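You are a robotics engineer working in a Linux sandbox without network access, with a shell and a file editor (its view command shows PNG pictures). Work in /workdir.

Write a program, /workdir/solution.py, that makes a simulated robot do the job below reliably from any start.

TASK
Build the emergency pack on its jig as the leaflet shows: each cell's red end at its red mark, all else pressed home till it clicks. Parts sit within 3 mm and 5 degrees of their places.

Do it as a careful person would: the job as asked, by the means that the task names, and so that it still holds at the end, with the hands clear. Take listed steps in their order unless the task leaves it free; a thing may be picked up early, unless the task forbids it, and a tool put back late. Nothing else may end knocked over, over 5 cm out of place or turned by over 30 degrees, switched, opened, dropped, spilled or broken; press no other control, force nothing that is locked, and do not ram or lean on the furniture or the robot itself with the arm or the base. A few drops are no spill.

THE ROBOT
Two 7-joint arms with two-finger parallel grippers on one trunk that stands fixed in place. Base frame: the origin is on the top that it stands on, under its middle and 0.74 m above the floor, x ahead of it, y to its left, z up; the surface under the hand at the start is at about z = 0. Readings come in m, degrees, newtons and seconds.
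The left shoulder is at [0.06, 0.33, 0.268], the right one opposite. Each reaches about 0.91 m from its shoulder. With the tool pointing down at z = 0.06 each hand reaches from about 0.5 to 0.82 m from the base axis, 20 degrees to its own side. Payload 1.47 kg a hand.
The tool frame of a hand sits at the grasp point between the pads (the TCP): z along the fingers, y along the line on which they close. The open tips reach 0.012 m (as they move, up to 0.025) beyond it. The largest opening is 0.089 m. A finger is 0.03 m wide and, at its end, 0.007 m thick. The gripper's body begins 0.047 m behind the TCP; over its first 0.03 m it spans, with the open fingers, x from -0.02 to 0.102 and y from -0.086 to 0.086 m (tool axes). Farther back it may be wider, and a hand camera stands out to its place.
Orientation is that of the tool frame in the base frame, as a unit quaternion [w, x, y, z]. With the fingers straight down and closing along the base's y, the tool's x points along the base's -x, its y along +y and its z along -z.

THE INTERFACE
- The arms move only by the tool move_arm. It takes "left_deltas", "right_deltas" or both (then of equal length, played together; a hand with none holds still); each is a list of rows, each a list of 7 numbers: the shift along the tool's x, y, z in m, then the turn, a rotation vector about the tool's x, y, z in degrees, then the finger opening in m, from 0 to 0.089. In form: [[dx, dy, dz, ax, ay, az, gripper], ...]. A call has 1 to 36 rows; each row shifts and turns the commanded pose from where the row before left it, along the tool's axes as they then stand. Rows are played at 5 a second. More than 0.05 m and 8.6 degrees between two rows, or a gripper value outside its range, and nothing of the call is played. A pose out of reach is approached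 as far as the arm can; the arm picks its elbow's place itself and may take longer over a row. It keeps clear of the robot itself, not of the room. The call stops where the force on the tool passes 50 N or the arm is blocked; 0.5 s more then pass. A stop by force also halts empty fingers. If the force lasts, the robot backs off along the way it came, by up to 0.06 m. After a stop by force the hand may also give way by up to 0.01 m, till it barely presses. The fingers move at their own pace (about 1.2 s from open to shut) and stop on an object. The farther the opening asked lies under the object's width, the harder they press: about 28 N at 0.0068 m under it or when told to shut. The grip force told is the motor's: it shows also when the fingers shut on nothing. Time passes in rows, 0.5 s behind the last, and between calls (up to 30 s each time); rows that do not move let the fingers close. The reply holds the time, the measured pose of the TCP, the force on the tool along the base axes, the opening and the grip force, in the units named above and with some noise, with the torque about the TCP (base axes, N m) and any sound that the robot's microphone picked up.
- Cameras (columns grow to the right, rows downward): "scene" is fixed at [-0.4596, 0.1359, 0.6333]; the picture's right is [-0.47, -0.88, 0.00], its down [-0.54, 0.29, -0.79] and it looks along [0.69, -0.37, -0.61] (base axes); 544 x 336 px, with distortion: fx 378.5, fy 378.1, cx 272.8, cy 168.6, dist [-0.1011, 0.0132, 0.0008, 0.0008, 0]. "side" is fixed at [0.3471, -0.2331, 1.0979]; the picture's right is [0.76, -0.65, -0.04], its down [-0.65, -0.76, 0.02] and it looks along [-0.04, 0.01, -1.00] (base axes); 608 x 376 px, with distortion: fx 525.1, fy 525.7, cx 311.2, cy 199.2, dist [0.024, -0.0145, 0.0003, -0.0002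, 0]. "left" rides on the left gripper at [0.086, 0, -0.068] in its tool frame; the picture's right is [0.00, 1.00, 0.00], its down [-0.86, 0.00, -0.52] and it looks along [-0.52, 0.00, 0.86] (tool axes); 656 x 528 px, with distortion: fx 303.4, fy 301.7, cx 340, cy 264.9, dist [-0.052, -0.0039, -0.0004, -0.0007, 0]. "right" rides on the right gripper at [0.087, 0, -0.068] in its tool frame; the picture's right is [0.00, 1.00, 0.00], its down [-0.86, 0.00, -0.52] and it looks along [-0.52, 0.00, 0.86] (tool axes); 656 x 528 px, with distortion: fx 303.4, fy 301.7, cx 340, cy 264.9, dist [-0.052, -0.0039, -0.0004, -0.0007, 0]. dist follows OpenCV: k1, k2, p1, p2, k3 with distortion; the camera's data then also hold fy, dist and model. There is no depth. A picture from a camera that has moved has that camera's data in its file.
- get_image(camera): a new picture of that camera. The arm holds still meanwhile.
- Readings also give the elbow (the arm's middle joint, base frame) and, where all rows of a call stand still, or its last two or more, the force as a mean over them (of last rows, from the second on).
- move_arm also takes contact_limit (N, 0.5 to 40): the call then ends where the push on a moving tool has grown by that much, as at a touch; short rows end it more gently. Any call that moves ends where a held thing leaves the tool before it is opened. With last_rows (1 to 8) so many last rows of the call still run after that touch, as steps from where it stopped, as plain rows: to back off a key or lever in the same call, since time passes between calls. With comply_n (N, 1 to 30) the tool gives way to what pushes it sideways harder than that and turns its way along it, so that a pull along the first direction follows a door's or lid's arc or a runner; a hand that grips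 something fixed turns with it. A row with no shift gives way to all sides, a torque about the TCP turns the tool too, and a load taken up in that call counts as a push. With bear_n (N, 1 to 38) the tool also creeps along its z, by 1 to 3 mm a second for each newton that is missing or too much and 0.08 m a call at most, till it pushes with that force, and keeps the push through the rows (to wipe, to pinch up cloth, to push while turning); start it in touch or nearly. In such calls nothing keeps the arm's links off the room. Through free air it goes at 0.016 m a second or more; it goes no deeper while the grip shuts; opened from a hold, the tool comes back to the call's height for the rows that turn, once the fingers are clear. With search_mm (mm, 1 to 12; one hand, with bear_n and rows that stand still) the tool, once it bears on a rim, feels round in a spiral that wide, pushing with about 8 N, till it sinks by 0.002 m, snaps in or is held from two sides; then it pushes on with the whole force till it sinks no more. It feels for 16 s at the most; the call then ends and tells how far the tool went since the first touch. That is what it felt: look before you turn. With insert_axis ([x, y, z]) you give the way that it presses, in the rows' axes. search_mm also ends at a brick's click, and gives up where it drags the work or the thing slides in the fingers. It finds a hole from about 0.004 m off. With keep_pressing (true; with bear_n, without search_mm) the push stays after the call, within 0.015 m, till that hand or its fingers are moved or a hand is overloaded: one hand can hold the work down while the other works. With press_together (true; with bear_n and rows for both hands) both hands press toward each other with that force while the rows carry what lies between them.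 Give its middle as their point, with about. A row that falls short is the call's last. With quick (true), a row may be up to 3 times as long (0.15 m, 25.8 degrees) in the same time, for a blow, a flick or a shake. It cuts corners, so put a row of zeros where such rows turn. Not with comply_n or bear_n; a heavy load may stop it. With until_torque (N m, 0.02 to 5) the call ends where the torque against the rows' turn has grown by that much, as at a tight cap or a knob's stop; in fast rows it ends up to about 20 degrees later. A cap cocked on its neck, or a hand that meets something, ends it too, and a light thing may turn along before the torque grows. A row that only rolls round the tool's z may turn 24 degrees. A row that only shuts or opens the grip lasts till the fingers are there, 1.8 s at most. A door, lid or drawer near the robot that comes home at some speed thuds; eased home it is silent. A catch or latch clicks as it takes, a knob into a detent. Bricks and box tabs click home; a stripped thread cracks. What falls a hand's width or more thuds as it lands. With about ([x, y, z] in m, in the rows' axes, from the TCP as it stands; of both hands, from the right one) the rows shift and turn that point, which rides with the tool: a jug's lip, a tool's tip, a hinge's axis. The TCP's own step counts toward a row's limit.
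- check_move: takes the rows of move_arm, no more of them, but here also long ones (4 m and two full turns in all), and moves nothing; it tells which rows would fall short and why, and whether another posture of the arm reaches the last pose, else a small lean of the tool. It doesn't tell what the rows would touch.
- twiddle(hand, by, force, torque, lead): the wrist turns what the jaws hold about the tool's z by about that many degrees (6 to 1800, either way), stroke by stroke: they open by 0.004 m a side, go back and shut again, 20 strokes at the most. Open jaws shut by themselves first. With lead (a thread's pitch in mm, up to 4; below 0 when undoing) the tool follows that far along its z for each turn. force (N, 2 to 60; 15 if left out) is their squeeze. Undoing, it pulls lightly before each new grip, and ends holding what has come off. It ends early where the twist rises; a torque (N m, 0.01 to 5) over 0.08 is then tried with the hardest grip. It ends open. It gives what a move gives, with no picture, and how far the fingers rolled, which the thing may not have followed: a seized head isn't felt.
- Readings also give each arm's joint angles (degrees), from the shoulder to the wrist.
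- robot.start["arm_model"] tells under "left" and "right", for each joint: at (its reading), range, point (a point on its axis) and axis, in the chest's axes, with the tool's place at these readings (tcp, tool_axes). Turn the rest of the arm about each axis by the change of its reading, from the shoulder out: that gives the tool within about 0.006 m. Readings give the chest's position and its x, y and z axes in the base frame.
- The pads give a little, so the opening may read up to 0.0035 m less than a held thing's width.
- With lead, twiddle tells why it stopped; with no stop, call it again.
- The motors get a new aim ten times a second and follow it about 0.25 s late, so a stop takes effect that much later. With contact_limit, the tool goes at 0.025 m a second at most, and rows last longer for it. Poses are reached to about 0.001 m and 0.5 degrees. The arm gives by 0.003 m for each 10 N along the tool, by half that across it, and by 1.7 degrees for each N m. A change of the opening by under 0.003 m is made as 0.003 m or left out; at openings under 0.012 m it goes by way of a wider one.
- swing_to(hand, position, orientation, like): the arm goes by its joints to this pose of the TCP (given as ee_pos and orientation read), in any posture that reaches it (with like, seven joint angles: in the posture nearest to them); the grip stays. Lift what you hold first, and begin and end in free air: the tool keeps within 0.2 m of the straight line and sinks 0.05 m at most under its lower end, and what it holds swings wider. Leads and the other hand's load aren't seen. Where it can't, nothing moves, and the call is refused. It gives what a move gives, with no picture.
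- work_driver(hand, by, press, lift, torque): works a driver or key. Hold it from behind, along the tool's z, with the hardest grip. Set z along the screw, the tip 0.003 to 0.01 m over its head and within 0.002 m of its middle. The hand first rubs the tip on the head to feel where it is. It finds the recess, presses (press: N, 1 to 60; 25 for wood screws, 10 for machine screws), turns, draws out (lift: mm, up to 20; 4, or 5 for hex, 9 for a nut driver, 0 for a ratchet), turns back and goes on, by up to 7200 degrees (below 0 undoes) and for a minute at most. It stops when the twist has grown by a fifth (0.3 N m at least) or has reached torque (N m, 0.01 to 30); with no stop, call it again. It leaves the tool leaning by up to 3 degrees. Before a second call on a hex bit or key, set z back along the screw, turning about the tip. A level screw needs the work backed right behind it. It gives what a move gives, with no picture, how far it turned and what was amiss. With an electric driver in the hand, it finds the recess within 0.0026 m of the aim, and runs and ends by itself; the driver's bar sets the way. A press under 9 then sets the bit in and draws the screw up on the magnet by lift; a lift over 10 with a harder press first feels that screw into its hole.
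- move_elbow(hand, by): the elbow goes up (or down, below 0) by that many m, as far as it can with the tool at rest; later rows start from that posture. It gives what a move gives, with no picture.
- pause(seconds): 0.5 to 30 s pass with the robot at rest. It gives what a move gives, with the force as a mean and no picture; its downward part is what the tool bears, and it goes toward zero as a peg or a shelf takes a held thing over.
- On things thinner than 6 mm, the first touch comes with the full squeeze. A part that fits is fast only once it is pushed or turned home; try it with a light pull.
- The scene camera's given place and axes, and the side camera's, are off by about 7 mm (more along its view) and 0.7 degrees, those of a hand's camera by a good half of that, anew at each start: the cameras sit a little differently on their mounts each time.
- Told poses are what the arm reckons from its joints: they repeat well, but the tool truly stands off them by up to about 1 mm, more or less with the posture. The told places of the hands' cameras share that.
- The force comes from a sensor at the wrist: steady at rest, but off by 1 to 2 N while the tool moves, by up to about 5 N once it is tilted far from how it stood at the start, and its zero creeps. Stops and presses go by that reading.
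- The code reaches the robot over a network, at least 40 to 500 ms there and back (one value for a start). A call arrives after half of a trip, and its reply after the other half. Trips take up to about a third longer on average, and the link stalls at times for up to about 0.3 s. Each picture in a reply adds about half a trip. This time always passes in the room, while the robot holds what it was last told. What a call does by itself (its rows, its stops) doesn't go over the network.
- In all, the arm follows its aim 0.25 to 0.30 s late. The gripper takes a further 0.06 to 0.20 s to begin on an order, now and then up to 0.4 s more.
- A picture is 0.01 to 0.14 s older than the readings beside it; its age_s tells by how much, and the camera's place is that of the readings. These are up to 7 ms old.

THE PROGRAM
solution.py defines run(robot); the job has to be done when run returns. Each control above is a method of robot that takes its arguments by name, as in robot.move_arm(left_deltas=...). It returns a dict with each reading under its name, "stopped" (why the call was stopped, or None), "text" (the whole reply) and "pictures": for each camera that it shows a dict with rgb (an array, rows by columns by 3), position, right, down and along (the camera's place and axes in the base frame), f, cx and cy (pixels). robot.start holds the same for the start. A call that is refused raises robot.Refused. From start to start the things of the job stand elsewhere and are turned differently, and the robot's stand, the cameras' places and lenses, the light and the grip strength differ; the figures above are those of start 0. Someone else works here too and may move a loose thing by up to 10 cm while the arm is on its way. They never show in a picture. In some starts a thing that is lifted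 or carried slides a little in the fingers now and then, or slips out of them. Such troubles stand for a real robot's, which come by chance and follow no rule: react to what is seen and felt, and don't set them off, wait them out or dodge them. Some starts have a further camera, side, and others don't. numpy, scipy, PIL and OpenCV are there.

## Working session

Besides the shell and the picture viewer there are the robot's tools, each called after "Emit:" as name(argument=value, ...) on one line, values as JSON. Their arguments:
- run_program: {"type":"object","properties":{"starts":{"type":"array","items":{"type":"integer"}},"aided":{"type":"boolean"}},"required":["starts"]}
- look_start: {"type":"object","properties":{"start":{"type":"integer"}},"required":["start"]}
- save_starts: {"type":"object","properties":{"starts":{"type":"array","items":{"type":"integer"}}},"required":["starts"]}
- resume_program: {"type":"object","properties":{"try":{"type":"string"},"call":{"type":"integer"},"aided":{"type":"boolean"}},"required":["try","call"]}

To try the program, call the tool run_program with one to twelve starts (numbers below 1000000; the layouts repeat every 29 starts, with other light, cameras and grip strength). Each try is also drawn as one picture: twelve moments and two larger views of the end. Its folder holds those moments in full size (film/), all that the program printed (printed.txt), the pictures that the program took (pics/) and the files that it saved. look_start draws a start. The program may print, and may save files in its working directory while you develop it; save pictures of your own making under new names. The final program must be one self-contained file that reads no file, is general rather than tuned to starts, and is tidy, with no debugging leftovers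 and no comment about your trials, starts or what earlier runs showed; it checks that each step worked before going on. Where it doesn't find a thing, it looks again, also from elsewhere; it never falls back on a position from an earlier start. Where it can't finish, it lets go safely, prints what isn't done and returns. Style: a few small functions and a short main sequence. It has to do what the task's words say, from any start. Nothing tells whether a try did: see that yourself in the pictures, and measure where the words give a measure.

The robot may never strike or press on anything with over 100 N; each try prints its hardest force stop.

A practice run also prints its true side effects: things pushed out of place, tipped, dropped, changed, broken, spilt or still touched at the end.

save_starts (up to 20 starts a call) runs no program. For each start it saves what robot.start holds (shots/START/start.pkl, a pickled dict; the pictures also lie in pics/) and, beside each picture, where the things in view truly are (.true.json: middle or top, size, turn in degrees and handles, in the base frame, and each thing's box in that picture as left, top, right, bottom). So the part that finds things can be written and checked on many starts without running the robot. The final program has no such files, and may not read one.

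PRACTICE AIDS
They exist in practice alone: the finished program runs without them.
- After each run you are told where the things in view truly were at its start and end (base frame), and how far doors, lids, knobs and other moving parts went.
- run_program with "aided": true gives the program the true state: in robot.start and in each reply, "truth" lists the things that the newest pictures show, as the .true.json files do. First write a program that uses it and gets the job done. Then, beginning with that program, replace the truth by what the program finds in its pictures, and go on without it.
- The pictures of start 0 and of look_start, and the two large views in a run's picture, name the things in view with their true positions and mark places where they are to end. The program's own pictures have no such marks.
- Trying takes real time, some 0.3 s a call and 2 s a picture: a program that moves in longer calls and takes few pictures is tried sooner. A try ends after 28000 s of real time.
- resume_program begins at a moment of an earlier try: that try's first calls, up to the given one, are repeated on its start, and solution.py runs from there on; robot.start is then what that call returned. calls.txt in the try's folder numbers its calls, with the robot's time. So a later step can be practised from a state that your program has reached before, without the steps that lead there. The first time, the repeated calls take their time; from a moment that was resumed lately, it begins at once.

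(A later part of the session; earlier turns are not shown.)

```bash
cd /workdir; wc -l src/*; cat src/f_plan.py
```

```text
    85 src/a_geom.py
   103 src/b1_shape.py
   218 src/b2_see.py
   141 src/b3_parts.py
   213 src/b4_find.py
   166 src/c_kin.py
   244 src/d_arm.py
   363 src/e_bench.py
   130 src/f_plan.py
   317 src/g_work.py
  1980 total
# ---------------------------------------------------------------- planning how to take and put a part

LIFT = .036
AWKWARD = 3.5  # the cost above which it pays to move a part to a better place first
TIP_FROM, TIP_TO = 15, -64  # the pitch of the hand in taking a part that lies on its side, and in standing it up

Plan = collections.namedtuple('Plan', 'purpose cost arm pose grasp width goal')


def pinch(point, yaw, pitch, floor, width, back=0.):
    """The tool with its fingertips over a point, or back from it toward the camera, their lowest corner at floor."""
    tips = shift(point[0], point[1], floor + .0143 * abs(np.sin(np.radians(pitch)))) @ turn(z=yaw) @ shift(x=-back)
    return tips @ down(0, pitch) @ shift(z=-tip_reach(width))


def span(thing, yaw):
    """How wide a thing is for fingers whose camera faces along yaw."""
    return np.ptp(moved(turn(z=-yaw), thing.corners)[:, 1])


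def best_grasps(purpose, bench, thing, tools, width, extra=0., twins=(np.eye(4),)):
    """For each arm that can take a thing with one of these tool poses, given for each of its twins, the best way."""
    others = [other for other in bench.things if other is not thing]
    for arm in bench.arms:
        cost = arm.costs(tools, width + SLACK, others, LIFT)[1] + (extra(arm) if callable(extra) else extra)
        if cost.min() < np.inf:
            pose = thing.pose @ twins[cost.argmin() * len(twins) // len(tools)]
            yield Plan(purpose, cost.min(), arm, pose, inverse(pose) @ tools[cost.argmin()], width, None)


def seating_plans(bench, thing, seat):
    """Ways to take an upright thing so that the same hold brings it into its seat."""
    kind = thing.kind
    pitches, offsets = ((0, -12, 12, -28, 28), (0, -.04, .04, -.08, .08)) if kind is CASE else ((0, -12, 12), [0])
    ways = np.array(list(itertools.product((0, 180), pitches, offsets)))
    grasps = np.array([pinch(kind.hold + (along, 0, 0), kind.facing + side, pitch, kind.hold[2], kind.width)
                       for side, pitch, along in ways])

    def at_seat(arm):
        cost = arm.costs(seat @ grasps, kind.width + SLACK, [], LIFT)[1] + abs(ways[:, 1:]) @ (1 / 8, 12)
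        return np.concatenate([cost + 2 * abs(twin[2, 0]) for twin in kind.twins])

    tools = np.concatenate([thing.pose @ twin @ grasps for twin in kind.twins])
    return best_grasps('seat', bench, thing, tools, kind.width, at_seat, kind.twins)


def tipping_plans(bench, thing):
    """Ways to take a small thing by the corners of the pads, so that a quarter turn brings its top further up."""
    top, floor = thing.pose[:3, 2], 1.3 * MM if thing.kind.small else thing.middle[2]
    for way in [top] if abs(top[2]) < .7 else [side * thing.pose[:3, axis] for axis in (0, 1) for side in (-1, 1)]:
        yaw = heading(-way)
        back = .0165 - span(thing, yaw + 90) / 2
        tools = [pinch(thing.middle, yaw, TIP_FROM, floor, span(thing, yaw), back)]
        yield from best_grasps('tip', bench, thing, tools, span(thing, yaw))


def moving_plans(bench, thing):
    """Ways to take a thing just to put it elsewhere: the hand may lean far, and be askew or off its middle."""
    kind, corners = thing.kind, thing.corners
    floor = moved(thing.pose, kind.hold)[2] + 3.5 * MM * (kind is BOARD)
    floor = max(corners[:, 2].min(), 0) + 1.5 * MM if kind.small or kind is CELL else floor
    level = heading(thing.pose[:3, np.argmin(abs(thing.pose[2, :2]))])
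    pitches, heights = (range(-60, 41, 20), (0, 3.5, 7)) if thing.stray else (range(-60, 41, 10), [0])
    offsets = range(-2, 3) if thing.stray or kind is CELL else range(-1, 2)
    ways = np.array(list(itertools.product((0, 180), pitches, offsets, heights)))
    for skew in range(0, 180, 18):
        frame = turn(z=level + skew)
        solid = moved(inverse(frame), corners[corners[:, 2] > floor])
        middle, (length, width, _) = (solid.min(0) + solid.max(0)) / 2, np.ptp(solid, axis=0)
        if width + SLACK < OPEN:
            stride = .04 if length > .1 else .005 if kind.small else .0065
            tools = [pinch(moved(frame, middle + (along * stride, 0, 0)), level + skew + side, pitch, floor + higher * MM,
                           width, -np.clip(.3 * pitch, -9, 9) * MM) for side, pitch, along, higher in ways]
            askew = abs(np.sin(np.radians(2 * skew))) * (len(kind.twins) < 12)
            yield from best_grasps('move', bench, thing, tools, width, abs(ways[:, 1:]) @ (1 / 40, .6, .25) + 1.5 * askew)


def next_plans(bench, thing, seat):
    return sorted(seating_plans(bench, thing, seat) if thing.upright else tipping_plans(bench, thing),
                  key=lambda plan: plan.cost)


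def with_goal(bench, thing, seat, plan, limit):
    """The plan with a free spot to put the thing on, from which the next step costs less than limit; or None."""
    tool, tipping = thing.pose @ plan.grasp, plan.purpose == 'tip'
    pitch = TIP_TO - TIP_FROM if tipping else 0
    posed = resting(thing.kind.shape, tool @ turn(y=-pitch) @ inverse(plan.grasp))[0]
    ended = resting(thing.kind.shape, tool @ turn(y=90 * tipping) @ inverse(plan.grasp))[0]
    others = [other for other in bench.things if other is not thing]
    hand = hand_balls(plan.width + SLACK)
    hand = moved(posed @ plan.grasp, hand[moved(posed @ plan.grasp, hand[:, :3])[:, 2] - hand[:, 3] < .035, :3])
    random, squares = np.random.default_rng(bench.failures), bench.squares.reshape(-1, 3)
    squares = squares[abs(np.linalg.norm(squares[:, :2] - plan.arm.chain.foot, axis=1) - .48) < .24]
    spots = planar(*squares[random.integers(len(squares), size=4000), :2].T, random.uniform(0, 360, 4000))
    room = np.minimum(bench.openness(spots, moved(posed, thing.kind.shape.frame()), thing) - .02,
                      bench.openness(spots, hand, thing) - .012)
    places = spots[:, :3, 3]
    dislike = sum(np.linalg.norm(places - end, axis=1) for end in (thing.middle, bench.jig.middle))
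    dislike += 4 * (.15 - clearance(balls_at(places + (0, 0, .1)), bench.tall, .15)) + 8 * np.maximum(0, .15 - places[:, 0])
    keep = np.flatnonzero(room > 0)[np.argsort((dislike + (.6 + bench.failures) * random.random(len(spots)))[room > 0])[:200]]
    if not len(keep):
        return None
    cost = plan.arm.costs(spots[keep] @ posed @ plan.grasp, plan.width + SLACK, others, LIFT)[1]
    cost += 1.5 * dislike[keep] + np.maximum(0, 1 - room[keep] / .03)
    plans = []
    for rank, i in enumerate(np.argsort(cost)[:80]):
        if cost[i] < np.inf and not (plans and (rank > 12 or cost[i] > min(plan.cost for plan in plans) - .5)):
            then = [step.cost for step in next_plans(bench, Thing(thing.kind, spots[keep[i]] @ ended), seat)]
            plans += [plan._replace(cost=cost[i] + c, goal=spots[keep[i]] @ posed) for c in then[:1] if c < limit]
    return min(plans, key=lambda plan: plan.cost, default=None)


def choose_plan(bench, thing, seat):
    """How to go on with a thing: to its seat, upright, or to a better place."""
    direct = [] if thing.stray and thing.kind.small and not thing.sure else next_plans(bench, thing, seat)

    def options():
        yield from (plan for plan in direct if plan.cost < AWKWARD)
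        moves = sorted(moving_plans(bench, thing), key=lambda plan: plan.cost)
        yield from sorted(direct + [plan._replace(cost=plan.cost + 1) for plan in moves[:6]], key=lambda plan: plan.cost)

    limit = direct[0].cost - .7 if thing.upright and direct else np.inf
    for plan in options():
        plan = plan if plan.purpose == 'seat' else with_goal(bench, thing, seat, plan, limit)
        if plan:
            return plan
    bench.explore(bench.jig.middle)
    raise Trouble(f'no way was found to take the {thing.kind.name}')
```

```bash
cd /workdir; cat src/g_work.py
```

```text
# ---------------------------------------------------------------- taking and putting

def hover(arm, tool, height):
    """Swings to this height over a tool pose."""
    q, cost = arm.costs([tool], arm.opening, [], height, -1)
    if cost[0] == np.inf or arm.room(q, [TOP], arm.opening)[0] < .01:
        raise Trouble(f'the {arm.name} arm cannot reach the place')
    arm.swing(q[0])


def take(bench, thing, plan):
    """Takes a thing as planned and lifts it."""
    arm, thing.pose = plan.arm, plan.pose
    arm.prepare_grip(plan.width + SLACK)
    hover(arm, thing.pose @ plan.grasp, LIFT)
    thing.sure = False
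    for _ in range(3):
        before, picture = thing.pose, arm.picture()
        pose, support = settle(thing, [picture], (10, 5, 3, 2), (3, 3, 0, 0, 0, 8 * (len(thing.kind.twins) < 12)))
        log('over', thing.kind.name, np.multiply(gap(before, pose), (1e3, 1)), support, agreement(picture, thing.kind, pose))  #dev
        if support < (.4 if thing.kind.small and not bench.failures else .17):
            raise Trouble(f'the {thing.kind.name} is no longer where it was seen')
        thing.pose = pose
        arm.line(raised(pose @ plan.grasp, LIFT - .012))
        if gap(before, pose)[0] < 2.5 * MM:
            break
    log_truth(bench, thing)  #dev
    if arm.line(thing.pose @ plan.grasp, .004, contact_limit=6)['stopped']:
        raise Trouble(f'the fingers met something on the way to the {thing.kind.name}')
    arm.grip(0)
    if not (.006 if plan.purpose == 'move' else plan.width - 4.5 * MM) < arm.width < 1.14 * plan.width:
        arm.grip(plan.width + SLACK)
        raise Trouble(f'the fingers did not close on the {thing.kind.name}')
    arm.load, arm.held, arm.holding = thing, inverse(arm.pose) @ thing.pose, (arm.width, arm.squeeze)
    bench.loose.remove(thing)
    bench.bare |= bench.footprint(thing)
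    arm.rise(LIFT)


def release(arm, tool, slack=.01):
    """Lets go of the held thing. The hand springs aside then, so it returns to the tool pose before it rises."""
    thing, arm.load = arm.load, None
    thing.pose = arm.pose @ arm.held
    arm.grip(min(arm.width + slack, OPEN))
    arm.aim = arm.pose
    if abs((inverse(tool) @ arm.pose)[1, 3]) > slack / 8:
        arm.line(raised(tool, MM))
    arm.rise(LIFT)
    return thing


def put(bench, arm, goal):
    """Sets the held thing down on the bench."""
    tool = goal @ inverse(arm.held)
    hover(arm, tool, LIFT)
    if not arm.line(raised(tool, 3 * MM), .004, contact_limit=6)['stopped']:
        arm.line(raised(tool, -2 * MM), .0007, contact_limit=4)
    thing = release(arm, arm.pose)
    thing.sure = not thing.stray
    bench.loose.append(thing)


def clear_hands(bench):
    """Brings the hands up into free air, and puts what they hold back where it was taken."""
    for arm in bench.arms:
        if arm.pose[2, 3] < .09:
            arm.rise(.1 - arm.pose[2, 3], contact_limit=15)
        if arm.load:
            put(bench, arm, arm.load.pose)


# ---------------------------------------------------------------- seating

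PLAY = 2.2 * MM  # a part that is this close above its seat has entered it


def measure_hold(arm, picture):
    """How the held thing sits in the fingers; it may have slid along them or, more rarely, turned between them."""
    tool, around = inverse(arm.mount @ arm.correction), shift(z=tip_reach(arm.width) - .006)

    def fit(slide, sigma, reaches, doubt):
        def held(x):
            return around @ nudge(x) @ shift(z=slide * MM) @ inverse(around) @ arm.held

        x, support = adjust([(picture, arm.load)], lambda x: [tool @ held(x)], sigma, reaches)
        return support - doubt - .15 * min(abs(x[0]), 1.2), held(x)

    fits = [fit(slide, (.5, .5, .6, 0, 0, .5), (6, 3, 2), .012 * abs(slide) + .08 * (slide < 0))
            for slide in np.arange(-7.5, 11 if arm.load.kind.small else 18, 2.5)]
    merit, pose = max(*fits, fit(0, (4, .5, 4, .3, 6, .5), (24, 12, 6, 3, 2), .22), key=lambda fit: fit[0])
    log('hold', (inverse(around) @ pose @ inverse(arm.held) @ around)[:3, 3] * 1e3, rotation_vector(pose @ inverse(arm.held)), merit)  #dev
    if merit < .05:
        raise Trouble(f'the {arm.load.kind.name} is not in the fingers as it should be')
    return pose


def measure_seat(bench, pictures, step):
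    """Where a step's seat is, going by the edges of the jig in the pictures."""
    jig, support = settle(bench.jig, pictures, (6, 3, 2), (.7, .7, .6, .15, .15, .3))
    log('parent', np.r_[(inverse(bench.jig.pose) @ jig)[:3, 3] * 1e3, rotation_vector(inverse(bench.jig.pose) @ jig), [0] * 6], support)  #dev
    return jig @ inverse(bench.jig.pose) @ bench.seat(step) if support > .4 else bench.seat(step)


def line_up(bench, arm, step):
    """Brings the held part just over its seat; returns the pose of the tool with the part home."""
    tool, pictures = bench.seat(step) @ inverse(arm.held), []
    top = max(thing.corners[:, 2].max() for thing in (bench.jig, *bench.seated))
    height = top + .018 - bench.seat(step)[2, 3]
    hover(arm, tool, height)
    for _ in range(3):
        pictures.append(arm.picture())
        before, arm.held = tool, measure_hold(arm, pictures[-1])
        tool = measure_seat(bench, pictures, step) @ inverse(arm.held)
        arm.line(raised(tool, height))
        if np.less(gap(before, tool), (2.5 * MM, 2)).all():
            break
    arm.line(raised(tool, step.kind.entry + 3 * MM), .004, contact_limit=5)
    log('aim', (inverse(tool) @ arm.pose)[:3, 3] * 1e3, rotation_vector(inverse(tool) @ arm.pose))  #dev
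    return tool


def press(arm, tool, forces):
    """Presses harder and harder until there is a click, or the tool is past where the part would be home."""
    for force in forces:
        if not arm.bench.clicked and arm.above(tool) > -2 * MM:
            arm.bear(force)
            log('press', force, (inverse(tool) @ arm.pose)[:3, 3] * 1e3, rotation_vector(inverse(tool) @ arm.pose))  #dev


def enter(arm, tool, kind):
    """Goes down with the held part and, if it lands on a rim, feels for its seat; False if something is in the way."""
    firm = kind.clicks and not kind.let_go
    rim = kind.inside if not firm else -PLAY if kind.socket else PLAY
    arm.line(raised(tool, kind.let_go or -2 * MM), .001, contact_limit=3)
    touch = arm.pose
    log('touch', (inverse(tool) @ arm.pose)[:3, 3] * 1e3)  #dev
    if arm.above(tool) > kind.entry + 4.5 * MM:
        return False
    if arm.above(tool) > rim:
        press(arm, tool, (10, 17) if firm else (9,))
    if not arm.bench.clicked and arm.above(touch) > -1.5 * MM and arm.above(tool) > rim:
        arm.bear(2)
        arm.stay(4, bear_n=12 if firm else 9, search_mm=4, insert_axis=(-arm.pose[2, :3]).tolist())
        log('search', (inverse(tool) @ arm.pose)[:3, 3] * 1e3, rotation_vector(inverse(tool) @ arm.pose))  #dev
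        aside = (arm.pose - tool)[:2, 3]
        arm.line(shift(*aside * max(0, 1 - MM / np.linalg.norm(aside)), arm.above(tool)) @ tool)
    return True


def push_home(arm, tool, kind):
    """Presses the held part in and eases off, or holds it where it is to be let go; returns the tool's pose there."""
    if kind.let_go and not arm.bench.clicked:
        while arm.above(tool) < kind.let_go - .7 * MM and arm.aim[2, 3] < tool[2, 3] + .012:
            arm.rise(kind.let_go - arm.above(tool))
        return arm.pose
    press(arm, tool, (17, 24, 30, 36) if kind.clicks else ())
    arm.bear(18)
    log('home', (inverse(tool) @ arm.pose)[:3, 3] * 1e3, rotation_vector(inverse(tool) @ arm.pose))  #dev
    home = arm.pose
    arm.bear(2)
    return home


def height_left(arm, tool):
    """How far the held part still is above its seat; it may have slid up between the fingers."""
    if arm.bench.clicked:
        return 0.
    if arm.load.kind.let_go:
        return arm.above(tool)
    seat = tool @ arm.held
    arm.held = measure_hold(arm, arm.picture())
    log('engaged', (arm.pose @ arm.held - seat)[:3, 3] * 1e3)  #dev
    return (arm.pose @ arm.held - seat)[2, 3]


def press_on_top(bench, thing):
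    """Presses a part home with the shut fingertips; returns the arm, and whether the top is felt at its height."""
    kind, ways = thing.kind, np.array(list(itertools.product((0, 180), (0, -8, 8, -16, 16))))
    tools = [thing.pose @ pinch(kind.hold, kind.facing + side, pitch, kind.shape.high[2], 0) for side, pitch in ways]

    def extra(arm):
        return abs(ways[:, 1]) / 5 + [gap(arm.pose, tool)[1] / 180 for tool in tools] + arm.parked

    for plan in sorted(best_grasps('press', bench, thing, tools, 0, extra), key=lambda plan: plan.cost):
        arm, top = plan.arm, thing.pose @ plan.grasp
        arm.prepare_grip(0)
        hover(arm, top, LIFT - .01)
        arm.line(raised(top, kind.entry + 3 * MM), .004, contact_limit=5)
        arm.line(raised(top, -4 * MM), .001, contact_limit=3)
        log('top touch', (inverse(top) @ arm.pose)[:3, 3] * 1e3)  #dev
        if arm.above(top) < kind.entry + 3 * MM:
            press(arm, top, (12, 20, 26, 32, 38) if kind.clicks else ())
            arm.bear(20)
        height = arm.above(top)
        log('top height', height * 1e3)  #dev
        arm.bear(2)
        arm.rise(LIFT)
        arm.prepare_grip(kind.width + SLACK)
        return arm, -3 * MM < height < 1.7 * MM
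    raise Trouble(f'no hand can press on the {kind.name}')


def sits_well(bench, picture, thing, parent):
    """Whether a picture shows a part down in its place."""
    views = [(picture, each) for each in {bench.jig: 0, parent: 0, thing: 0}]
    around = shift(*thing.middle)

    def pose(each, x):
        return around @ nudge(x) @ nudge(x[6:] * (each is thing)) @ inverse(around) @ each.pose

    x, _ = adjust(views, lambda x: [inverse(picture.camera) @ pose(each, x) for _, each in views],
                  (.7, .7, .6, .15, .15, .3, .4, .4, 3, 2, 2, 1), (10, 5, 3, 2))
    support = adjust([(picture, thing)], lambda _: [inverse(picture.camera) @ pose(thing, x)], (1,), (2,))[1]
    log('sits', x[:6], x[6:], support, agreement(picture, thing.kind, pose(thing, x)))  #dev
    return support > .2 and x[8] < (4 if bench.clicked else 2.5) and np.linalg.norm(x[9:]) < 5


def is_home(bench, thing, parent, arm):
    """Whether a part gives two signs out of three: its click, its look from an arm above it, its height to the touch."""
    if arm and (bench.clicked or not thing.kind.clicks) and sits_well(bench, arm.picture(), thing, parent):
        return True
    arm, felt = press_on_top(bench, thing)
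    signs = [felt, bench.clicked or not thing.kind.clicks]
    return all(signs) or any(signs) and sits_well(bench, arm.picture(), thing, parent)


def confirm(bench, step, arm=None):
    """Counts the part in a step's seat as fitted if it is home, and as astray if it is not."""
    thing = Thing(step.kind, bench.seat(step))
    bench.seated.append(thing)
    with contextlib.suppress(Trouble):
        if is_home(bench, thing, bench.parent(step), arm):
            return
    thing.stray = True
    bench.loose.append(bench.seated.pop())
    raise Trouble(f'the {step.kind.name} is not home')


def seat_part(bench, arm, step):
    """Puts the held part into its seat, presses it home and checks it."""
    bench.clicked = False
    for _ in range(3):
        tool = line_up(bench, arm, step)
        if enter(arm, tool, step.kind):
            home = push_home(arm, tool, step.kind)
            height = height_left(arm, tool)
            if height < step.kind.inside:
                release(arm, home, .003 if max(height, 0) < step.kind.let_go / 2 else .01)
                return confirm(bench, step, arm if height < 1.2 * MM else None)
        arm.rise(.015)
    raise Trouble(f'the {step.kind.name} did not go into its seat')


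def fell_in(thing, seat):
    """Whether a part lies so far in its seat that it only needs pressing."""
    corners = thing.kind.shape.corners
    offsets = [abs(moved(thing.pose @ twin, corners) - moved(seat, corners)).max(0) for twin in thing.kind.twins]
    return np.less(offsets, (3 * MM, 3 * MM, thing.kind.inside)).all(1).any()


# ---------------------------------------------------------------- the job

def fit_part(bench, step):
    """Finds the part for a step and seats it, standing it up or moving it first where that is needed."""
    bench.failures, bench.clicked, seat = 0, False, bench.seat(step)
    for _ in range(16):
        try:
            clear_hands(bench)
            thing = bench.find(step)
            if fell_in(thing, seat):
                bench.loose.remove(thing)
                return confirm(bench, step)
            plan = choose_plan(bench, thing, seat)
            log_plan(bench, thing, plan)  #dev
            take(bench, thing, plan)
            if plan.purpose == 'seat':
                return seat_part(bench, plan.arm, step)
            put(bench, plan.arm, plan.goal)
            thing.stray = False
        except Trouble as trouble:
            print(f'Trying again: {trouble}.')
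            bench.failures += 1
            log_failure(bench, trouble)  #dev
    raise Trouble(f'the {step.kind.name} could not be fitted')


def prepare(bench):
    bench.find_jig()
    bench.make_room()
    bench.calibrate()
    bench.survey()


def withdraw(bench):
    """Leaves the hands empty and clear of the work."""
    with contextlib.suppress(Failure, bench.robot.Refused):
        clear_hands(bench)
    for arm in bench.arms:
        with contextlib.suppress(Failure, bench.robot.Refused):
            if arm.load:
                arm.rise(-arm.pose[2, 3], step=.004, contact_limit=5)
                release(arm, arm.pose)
            if arm.rest is not None:
                arm.park()


def run(robot):
    bench = Bench(robot)
    try:
        prepare(bench)
        for step in STEPS[len(bench.seated):]:
            log_state(bench)  #dev
            fit_part(bench, step)
        print('The pack is built.')
    except (Failure, robot.Refused) as failure:
        print(f'Stopped: {failure}. Not fitted:', ', '.join(step.kind.name for step in STEPS[len(bench.seated):]))
    withdraw(bench)
```

```bash
cd /workdir; cat src/a_geom.py src/b1_shape.py src/b2_see.py
```

```text
"""Builds the emergency pack on its jig, in the order of the leaflet.

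Every part is found and measured with the hand cameras against a model of its shape. A part that lies
on its side or out of good reach is first stood up or moved to a free spot. It is then taken from
above, lined up with its seat in one picture, pressed till it clicks and looked at once more.
Poses are 4 x 4 matrices in the base frame, in metres; the shapes of the parts are in millimetres.
"""
import collections
import contextlib
import copy
import functools
import itertools

import cv2
import numpy as np
from scipy.spatial import ConvexHull
from scipy.spatial.transform import Rotation

MM = 1e-3


class Failure(Exception):
    """The job cannot go on."""


class Trouble(Failure):
    """A step did not work out, but may be tried again."""


# ---------------------------------------------------------------- poses

def shift(x=0., y=0., z=0.):
    T = np.eye(4)
    T[:3, 3] = x, y, z
    return T


def turn(x=0., y=0., z=0.):
    """The rotation by a rotation vector in degrees."""
    T = np.eye(4)
    T[:3, :3] = cv2.Rodrigues(np.radians([x, y, z]))[0]
    return T


def inverse(T):
    return np.linalg.inv(T)


def moved(T, points):
    return np.asarray(points) @ T[:3, :3].T + T[:3, 3]


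def rotation_vector(T):
    return Rotation.from_matrix(T[:3, :3]).as_rotvec(degrees=True)


def gap(A, B):
    """How far two poses are apart: metres and degrees."""
    D = inverse(A) @ B
    return np.linalg.norm(D[:3, 3]), np.linalg.norm(rotation_vector(D))


def heading(v):
    return np.degrees(np.arctan2(v[1], v[0]))


def down(yaw=0., pitch=0.):
    """The tool pointing down, its camera facing along yaw; pitch swings the fingers that way."""
    return turn(z=yaw) @ turn(y=180 - pitch)


def raised(T, height):
    return shift(z=height) @ T


def spun(T, point, x=0., y=0., yaw=0.):
    """A pose turned about the upright through a point, and shifted along the bench."""
    return shift(point[0] + x, point[1] + y) @ turn(z=yaw) @ shift(-point[0], -point[1]) @ T


def nudge(x):
    """A small change of pose: millimetres and degrees."""
    return shift(*np.multiply(x[:3], MM)) @ turn(*x[3:6])


# ---------------------------------------------------------------- shapes

COLOURS = {'bench': (66, 97, 130), 'white': (205, 207, 203), 'grey': (118, 124, 126), 'black': (42, 43, 44),
           'red': (180, 58, 55), 'orange': (204, 118, 50), 'yellow': (200, 178, 62), 'green': (54, 139, 75),
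           'lime': (105, 181, 88), 'olive': (55, 97, 64), 'blue': (40, 80, 170), 'wall': (78, 108, 106),
           'metal': (125, 135, 145), 'hidden': (1, 1, 1)}
CODE = {name: code for code, name in enumerate(COLOURS)}


def box(colour, x, y, z, bevel=0.):
    """A box between these limits, its edges bevelled."""
    corners = np.array(list(itertools.product(x, y, z)), float)
    inward = -bevel * np.sign(corners - corners.mean(0))
    return colour, np.concatenate([corners + inward * (1 - axis) for axis in np.eye(3)])


def drum(colour, x, y, *profile):
    """A round piece about an upright axis, from its (radius, height) pairs."""
    angles = np.arange(24) * np.pi / 12
    return colour, np.array([(x + r * np.cos(a), y + r * np.sin(a), z) for r, z in profile for a in angles])


def patch(colour, x, y, z):
    return box(colour, x, y, (z, z + .05))


def spot(colour, x, y, radius, z):
    return drum(colour, x, y, (radius, z), (radius, z + .05))


def about(middle, size):
    return middle - size / 2, middle + size / 2


def crosses(eye, rays, low, high):
    """Which rays pass through the box between two corners."""
    with np.errstate(divide='ignore', invalid='ignore'):
        a, b = (low - eye) / rays, (high - eye) / rays
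    return np.maximum(np.minimum(a, b).max(-1), 0) < np.maximum(a, b).min(-1)


class Shape:
    """A thing made of coloured convex pieces."""

    def __init__(self, *pieces):
        self.hulls = [ConvexHull(vertices * MM) for _, vertices in pieces]
        self.planes = [np.unique(hull.equations.round(7), axis=0) for hull in self.hulls]
        self.colours = np.array([CODE[colour] for colour, _ in pieces])
        self.corners = np.concatenate([hull.points for hull in self.hulls])
        self.low, self.high = self.corners.min(0), self.corners.max(0)
        self.middle, self.size = (self.low + self.high) / 2, self.high - self.low

    def hit(self, pose, rays):
        """The depth and the piece that rays from the origin meet first; the shape is at pose."""
        eye, rays = inverse(pose)[:3, 3], rays @ pose[:3, :3]
        depth, piece = np.full(len(rays), np.inf), np.full(len(rays), -1)
        near = np.flatnonzero(crosses(eye, rays, self.low, self.high))
        with np.errstate(divide='ignore', invalid='ignore'):
            for index, planes in enumerate(self.planes if len(near) else []):
                slope = planes[:, :3] @ rays[near].T
                t = -(planes[:, :3] @ eye + planes[:, 3])[:, None] / slope
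                enter, leave = np.where(slope < 0, t, 0).max(0), np.where(slope >= 0, t, np.inf).min(0)
                first = (enter < leave) & (enter > 0) & (enter < depth[near])
                depth[near[first]], piece[near[first]] = enter[first], index
        return depth, piece

    def edges(self):
        """Samples along all edges: their piece, place and direction, and the two faces that meet there."""
        samples = []
        for owner, hull in enumerate(self.hulls):
            for a, (corners, neighbours) in enumerate(zip(hull.simplices, hull.neighbors)):
                for k, b in enumerate(neighbours):
                    if a < b and hull.equations[a, :3] @ hull.equations[b, :3] < .9999:
                        p, q = hull.points[np.delete(corners, k)]
                        length = np.linalg.norm(q - p)
                        count = int(min(length / MM + .6, 14 + length / MM / 4))
                        samples += [(owner, *(p + (q - p) * (n + .5) / count), *(q - p) / length,
                                     *hull.equations[[a, b]].ravel()) for n in range(count)]
        samples = np.array(samples)
        return samples[:, 0].astype(int), samples[:, 1:4], samples[:, 4:7], samples[:, 7:].reshape(-1, 2, 4)

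    def skin(self):
        """Samples of the surface: their place, their outward direction times their area, and their colour."""
        scatter = self.middle + self.size * np.random.default_rng(0).uniform(-.48, .48, (1500, 3))
        samples = []
        for way in np.r_[np.eye(3), -np.eye(3)]:
            eye = self.middle + 20 * way
            depth, piece = self.hit(shift(*-eye), scatter - eye)
            for colour in np.unique(self.colours[piece[piece >= 0]]):
                found = np.flatnonzero((piece >= 0) & (self.colours[piece] == colour))
                area = len(found) / len(found[:20]) / abs(way @ self.size)
                samples += [(*(eye + depth[i] * (scatter[i] - eye)), *way * area, colour) for i in found[:20]]
        samples = np.array(samples)
        return samples[:, :3], samples[:, 3:6], samples[:, 6].astype(int)

    def frame(self, margin=0., count=5):
        """Points along the edges of the box around the shape."""
        grid = np.array(list(itertools.product(np.linspace(-1, 1, count), repeat=3)))
        return self.middle + grid[(abs(grid) == 1).sum(1) > 1] * (self.size / 2 + margin)


# ---------------------------------------------------------------- pictures

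PALETTE = np.array(list(COLOURS.values()), np.float32)
FAMILY = np.array([CODE[{'white': 'grey', 'lime': 'green', 'olive': 'green'}.get(name, name)] for name in COLOURS])


def chroma(rgb):
    return (rgb + .3) / (rgb.sum(-1, keepdims=True) + .9)


def balance(rgb):
    """A picture smoothed a little, with the blue of the bench brought to its known shade."""
    hue, saturation, value = cv2.split(cv2.cvtColor(rgb, cv2.COLOR_RGB2HSV))
    mat = rgb[(hue > 97) & (hue < 116) & (saturation > 80) & (value > 35)]
    gain = PALETTE[CODE['bench']] / np.median(mat, 0) if len(mat) > 2000 else 1
    return cv2.GaussianBlur((rgb * gain).astype(np.float32), (0, 0), .6)


def classify(rgb):
    """The code of the nearest known colour for each pixel."""
    codes = np.uint8([CODE[name] for name in COLOURS if name not in ('white', 'black', 'blue', 'metal', 'hidden')])
    shares, known, light = chroma(rgb), chroma(PALETTE[codes]), rgb.mean(2)
    classes = codes[(shares @ known.T - (known ** 2).sum(1) / 2).argmax(2)]
    classes[(classes == CODE['bench']) & (shares[..., 2] - shares[..., 1] > .16)] = CODE['blue']
    dull = (classes == CODE['grey']) | (classes == CODE['wall'])
    classes[(light < 18) | dull & (light < 78)] = CODE['black']
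    return classes


class Picture:
    """A picture with its camera. scene lists the known things in view; those in riders move with the camera."""

    def __init__(self, data):
        self.rgb, self.camera, self.scene, self.riders = balance(data['rgb']), shift(*data['position']), [], {}
        self.camera[:3, :3] = Rotation.from_matrix(np.transpose([data['right'], data['down'], data['along']])).as_matrix()
        self.focal = np.array([data['f'], data.get('fy', data['f'])])
        self.centre = np.array([data['cx'], data['cy']])
        self.lens = np.array(data.get('dist', [0] * 5), float)
        self.classes = classify(self.rgb)

    @property
    def eye(self):
        return self.camera[:3, 3]

    def pixels(self, local):
        """Where points given in the camera's frame show."""
        x, y = np.moveaxis(local[..., :2] / np.maximum(local[..., 2:], 1e-3), -1, 0)
        k1, k2, p1, p2, k3 = self.lens
        r2 = np.minimum(x * x + y * y, 3)
        k = 1 + r2 * (k1 + r2 * (k2 + r2 * k3))
        bent = [x * k + 2 * p1 * x * y + p2 * (r2 + 2 * x * x), y * k + p1 * (r2 + 2 * y * y) + 2 * p2 * x * y]
        return np.stack(bent, -1) * self.focal + self.centre

    def project(self, points):
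        return self.pixels(moved(inverse(self.camera), points))

    def rays(self, pixels):
        """The directions of pixels in the camera's frame."""
        flat = (np.reshape(pixels, (-1, 1, 2)) - self.centre) / self.focal
        flat = cv2.undistortPointsIter(flat, np.eye(3), self.lens, None, None, (cv2.TERM_CRITERIA_COUNT, 12, 0))
        return np.c_[flat[:, 0], np.ones(len(flat))]

    def ground(self, pixels, height):
        """The points at this height that show at the pixels."""
        rays = self.rays(pixels) @ self.camera[:3, :3].T
        return self.eye + rays * ((height - self.eye[2]) / np.minimum(rays[:, 2:], -1e-3))

    def inside(self, pixels, border=4):
        return ((pixels > border) & (pixels < np.subtract(self.rgb.shape[1::-1], border + 1))).all(-1)

    def colour_at(self, pixels):
        inside = self.inside(pixels, 0)
        x, y = np.moveaxis(np.where(inside[..., None], pixels + .5, 0).astype(int), -1, 0)
        return np.where(inside, self.classes[y, x], CODE['hidden'])

    def hide(self, covered, spared=()):
        """Marks as hidden the pixels for whose rays (base frame) the function holds, but for some colours."""
        height, width = self.classes.shape
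        grid = np.stack(np.meshgrid(np.arange(1.5, width, 4), np.arange(1.5, height, 4)), -1)
        rays = self.rays(grid) @ self.camera[:3, :3].T
        mask = covered(rays / np.linalg.norm(rays, axis=1)[:, None]).reshape(grid.shape[:2]).astype(np.uint8)
        mask = cv2.resize(mask, (width, height), interpolation=cv2.INTER_NEAREST) > np.isin(self.classes, spared)
        self.classes[mask] = CODE['hidden']

    def blobs(self, family):
        """The patches of a family of colours: their middles, and their areas as if they were on the bench."""
        mask = cv2.morphologyEx((FAMILY[self.classes] == family).astype(np.uint8), cv2.MORPH_OPEN, np.ones((2, 2)))
        _, _, stats, middles = cv2.connectedComponentsWithStats(mask)
        for area, middle in zip(stats[1:, 4], middles[1:] - .5):
            if area > 12:
                sight = moved(inverse(self.camera), self.ground(middle, .01)[0])
                if np.linalg.norm(sight) < 1.6:
                    yield middle, area * sight[2] ** 3 / np.linalg.norm(sight) / self.focal.prod()

    def cast(self, pixels, thing, local):
        """For each pixel the depth, the colour and the piece of the thing (or -1) that the models show there."""
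        rays = self.rays(pixels)
        depth, piece = thing.kind.shape.hit(local, rays)
        colour = np.where(piece < 0, CODE['bench'], thing.kind.shape.colours[piece])
        for other, pose in ({other: inverse(self.camera) @ other.pose for other in self.scene} | self.riders).items():
            if other is not thing:
                d, p = other.kind.shape.hit(pose, rays)
                nearer = d < depth - MM * (piece >= 0)
                depth[nearer], colour[nearer], piece[nearer] = d[nearer], other.kind.shape.colours[p[nearer]], -1
        return depth, colour, piece

    def backdrop(self):
        """For each pixel the depth of the known things, and how well they explain its colour."""
        height, width = self.classes.shape
        grid = np.stack(np.meshgrid(np.arange(.5, width, 2), np.arange(.5, height, 2)), -1)
        depth, colour, _ = self.cast(grid, self.scene[0], inverse(self.camera) @ self.scene[0].pose)
        depth = np.minimum(depth, moved(inverse(self.camera), self.ground(grid, 0))[:, 2])
        depth, colour = (v.reshape(grid.shape[:2]).repeat(2, 0).repeat(2, 1)[:height, :width] for v in (depth, colour))
        explained = np.max([LIKENESS[np.roll(colour, by, (0, 1)), self.classes]
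                            for by in itertools.product((-2, 0, 2), repeat=2)], 0)
        return np.dstack([depth, explained]).astype(np.float32)


def blend(pictures):
    """A picture of what several from one hand camera have in common: the fingers."""
    common = copy.copy(pictures[0])
    common.rgb, common.scene, common.riders = np.median([picture.rgb for picture in pictures], 0), [], {}
    return common


def sample(image, pixels):
    pixels = pixels.astype(np.float32)
    return cv2.remap(image, pixels[..., 0], pixels[..., 1], cv2.INTER_LINEAR, borderMode=cv2.BORDER_REPLICATE)


def outline(picture, thing, local):
    """The points of a thing that show as borders between colours, their normals and the colours on both sides."""
    owner, points, along, faces = thing.kind.shape.edges
    sides, placed = faces @ inverse(local)[:, 3], moved(local, points)
    index = np.flatnonzero(sides[:, 0] * sides[:, 1] < 0)
    index = index[picture.inside(picture.pixels(placed[index])) & (placed[index, 2] > .02)]
    if not len(index):
        return np.zeros((0, 3)), np.zeros((0, 2)), np.zeros((2, 0, 3))
    pixels = picture.pixels(placed[index])
    tangent = picture.pixels(placed[index] + along[index] @ local[:3, :3].T * MM) - pixels
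    normal = tangent[:, ::-1] * (1, -1) / (np.linalg.norm(tangent, axis=1)[:, None] + 1e-9)
    found = picture.cast(np.r_[pixels - 1.5 * normal, pixels + 1.5 * normal], thing, local)
    depth, colour, piece = (np.reshape(v, (2, -1)) for v in found)
    own = piece == owner[index]
    keep = (own[0] != own[1]) & (colour[0] != colour[1]) & (colour != CODE['hidden']).all(0)
    keep &= np.where(own[0], depth[1], depth[0]) > placed[index, 2] - 2 * MM
    return points[index[keep]], normal[keep], PALETTE[colour[:, keep]]


def find_edges(picture, pixels, normals, colours, reach):
    """How far along its normal each expected border lies in the picture, and how clear it is."""
    if not len(pixels):
        return np.zeros(0), np.zeros(0)
    steps = np.arange(-reach - 2, reach + 2.1, .5)
    lines = pixels[:, None] + steps[:, None] * normals[:, None]
    across = normals[:, None, ::-1] * (1, -1)
    profile = sum(sample(picture.rgb, lines + side * across) for side in (-1, 0, 1)) / 3
    slope = np.linalg.norm(profile[:, 2:] - profile[:, :-2], axis=2)[:, 2:-2]
    hue, light = (chroma(colours[1]) - chroma(colours[0]))[:, None], (colours[1] - colours[0]).mean(1)[:, None]
    size = np.linalg.norm(hue, axis=2)
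    by_hue = ((chroma(profile[:, 6:]) - chroma(profile[:, :-6])) * hue).sum(2) / (.4 * size ** 2 + 1e-9)
    by_light = (abs(light) < 100) | ((profile[:, 6:] - profile[:, :-6]).sum(2) * light > 0)
    fitting = np.clip(np.where(size > .04, by_hue, by_light), 0, 1)[:, 1:-1]
    middle, each = slope[:, 1:-1], np.arange(len(pixels))
    score = ((middle >= slope[:, :-2]) & (middle > slope[:, 2:])) * fitting ** 2 * np.sqrt(middle)
    best = np.argmax(score * (1 - .3 * (steps[4:-4] / reach) ** 2), 1)
    before, top, after = (slope[each, best + k] for k in range(3))
    offset = steps[4 + best] + .25 * np.clip((before - after) / np.minimum(before - 2 * top + after, -1e-6), -1, 1)
    return offset, np.clip(score[each, best] - 1.5, 0, 2) / 2


def adjust(views, place, sigma, reaches):
    """Fits parameters to the edges in pictures.

    views lists (picture, thing); place(x) gives the pose of each thing in its camera's frame; sigma says how far
    each parameter may be from 0. Returns the parameters and the share of the edges that agree with them.
    """
    x, free, support = np.zeros(len(sigma)), np.flatnonzero(sigma), 0.
    for reach in reaches:
        seen, clear = [], []
        for (picture, thing), local in zip(views, place(x)):
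            points, normals, colours = outline(picture, thing, local)
            pixels = picture.pixels(moved(local, points))
            offset, weight = find_edges(picture, pixels, normals, colours, reach)
            seen.append((picture, points, normals, (pixels * normals).sum(1) + offset))
            clear.append(weight)
        clear = np.concatenate(clear)
        if len(clear) < 10:
            return x, 0.

        def misfit(x):
            return np.concatenate([(picture.pixels(moved(local, points)) * normals).sum(1) - found
                                   for (picture, points, normals, found), local in zip(seen, place(x))])

        error = misfit(x)
        J = np.stack([(misfit(x + .01 * np.eye(len(x))[k]) - error) / .01 for k in free], 1)
        dx, prior = np.zeros(len(free)), 1 / np.array(sigma, float)[free] ** 2
        for width in np.geomspace(reach, max(.5, reach / 5), 6):
            weight = clear / (1 + ((error + J @ dx) / width) ** 2) ** 2
            dx = -np.linalg.solve((J.T * weight) @ J + np.diag(prior), (J.T * weight) @ error + prior * x[free])
        x[free] += dx
        support = np.mean((clear > .1) / (1 + (error + J @ dx) ** 4))
    return x, support


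def settle(thing, pictures, reaches=(5, 3, 2), sigma=(3, 3, 0, 0, 0, 8)):
    """The pose of a thing on the bench that fits the pictures best, and how well it does."""
    around = shift(*thing.middle)

    def pose(x):
        return around @ nudge(x) @ inverse(around) @ thing.pose

    x, support = adjust([(picture, thing) for picture in pictures],
                        lambda x: [inverse(picture.camera) @ pose(x) for picture in pictures], sigma, reaches)
    return pose(x), support
```

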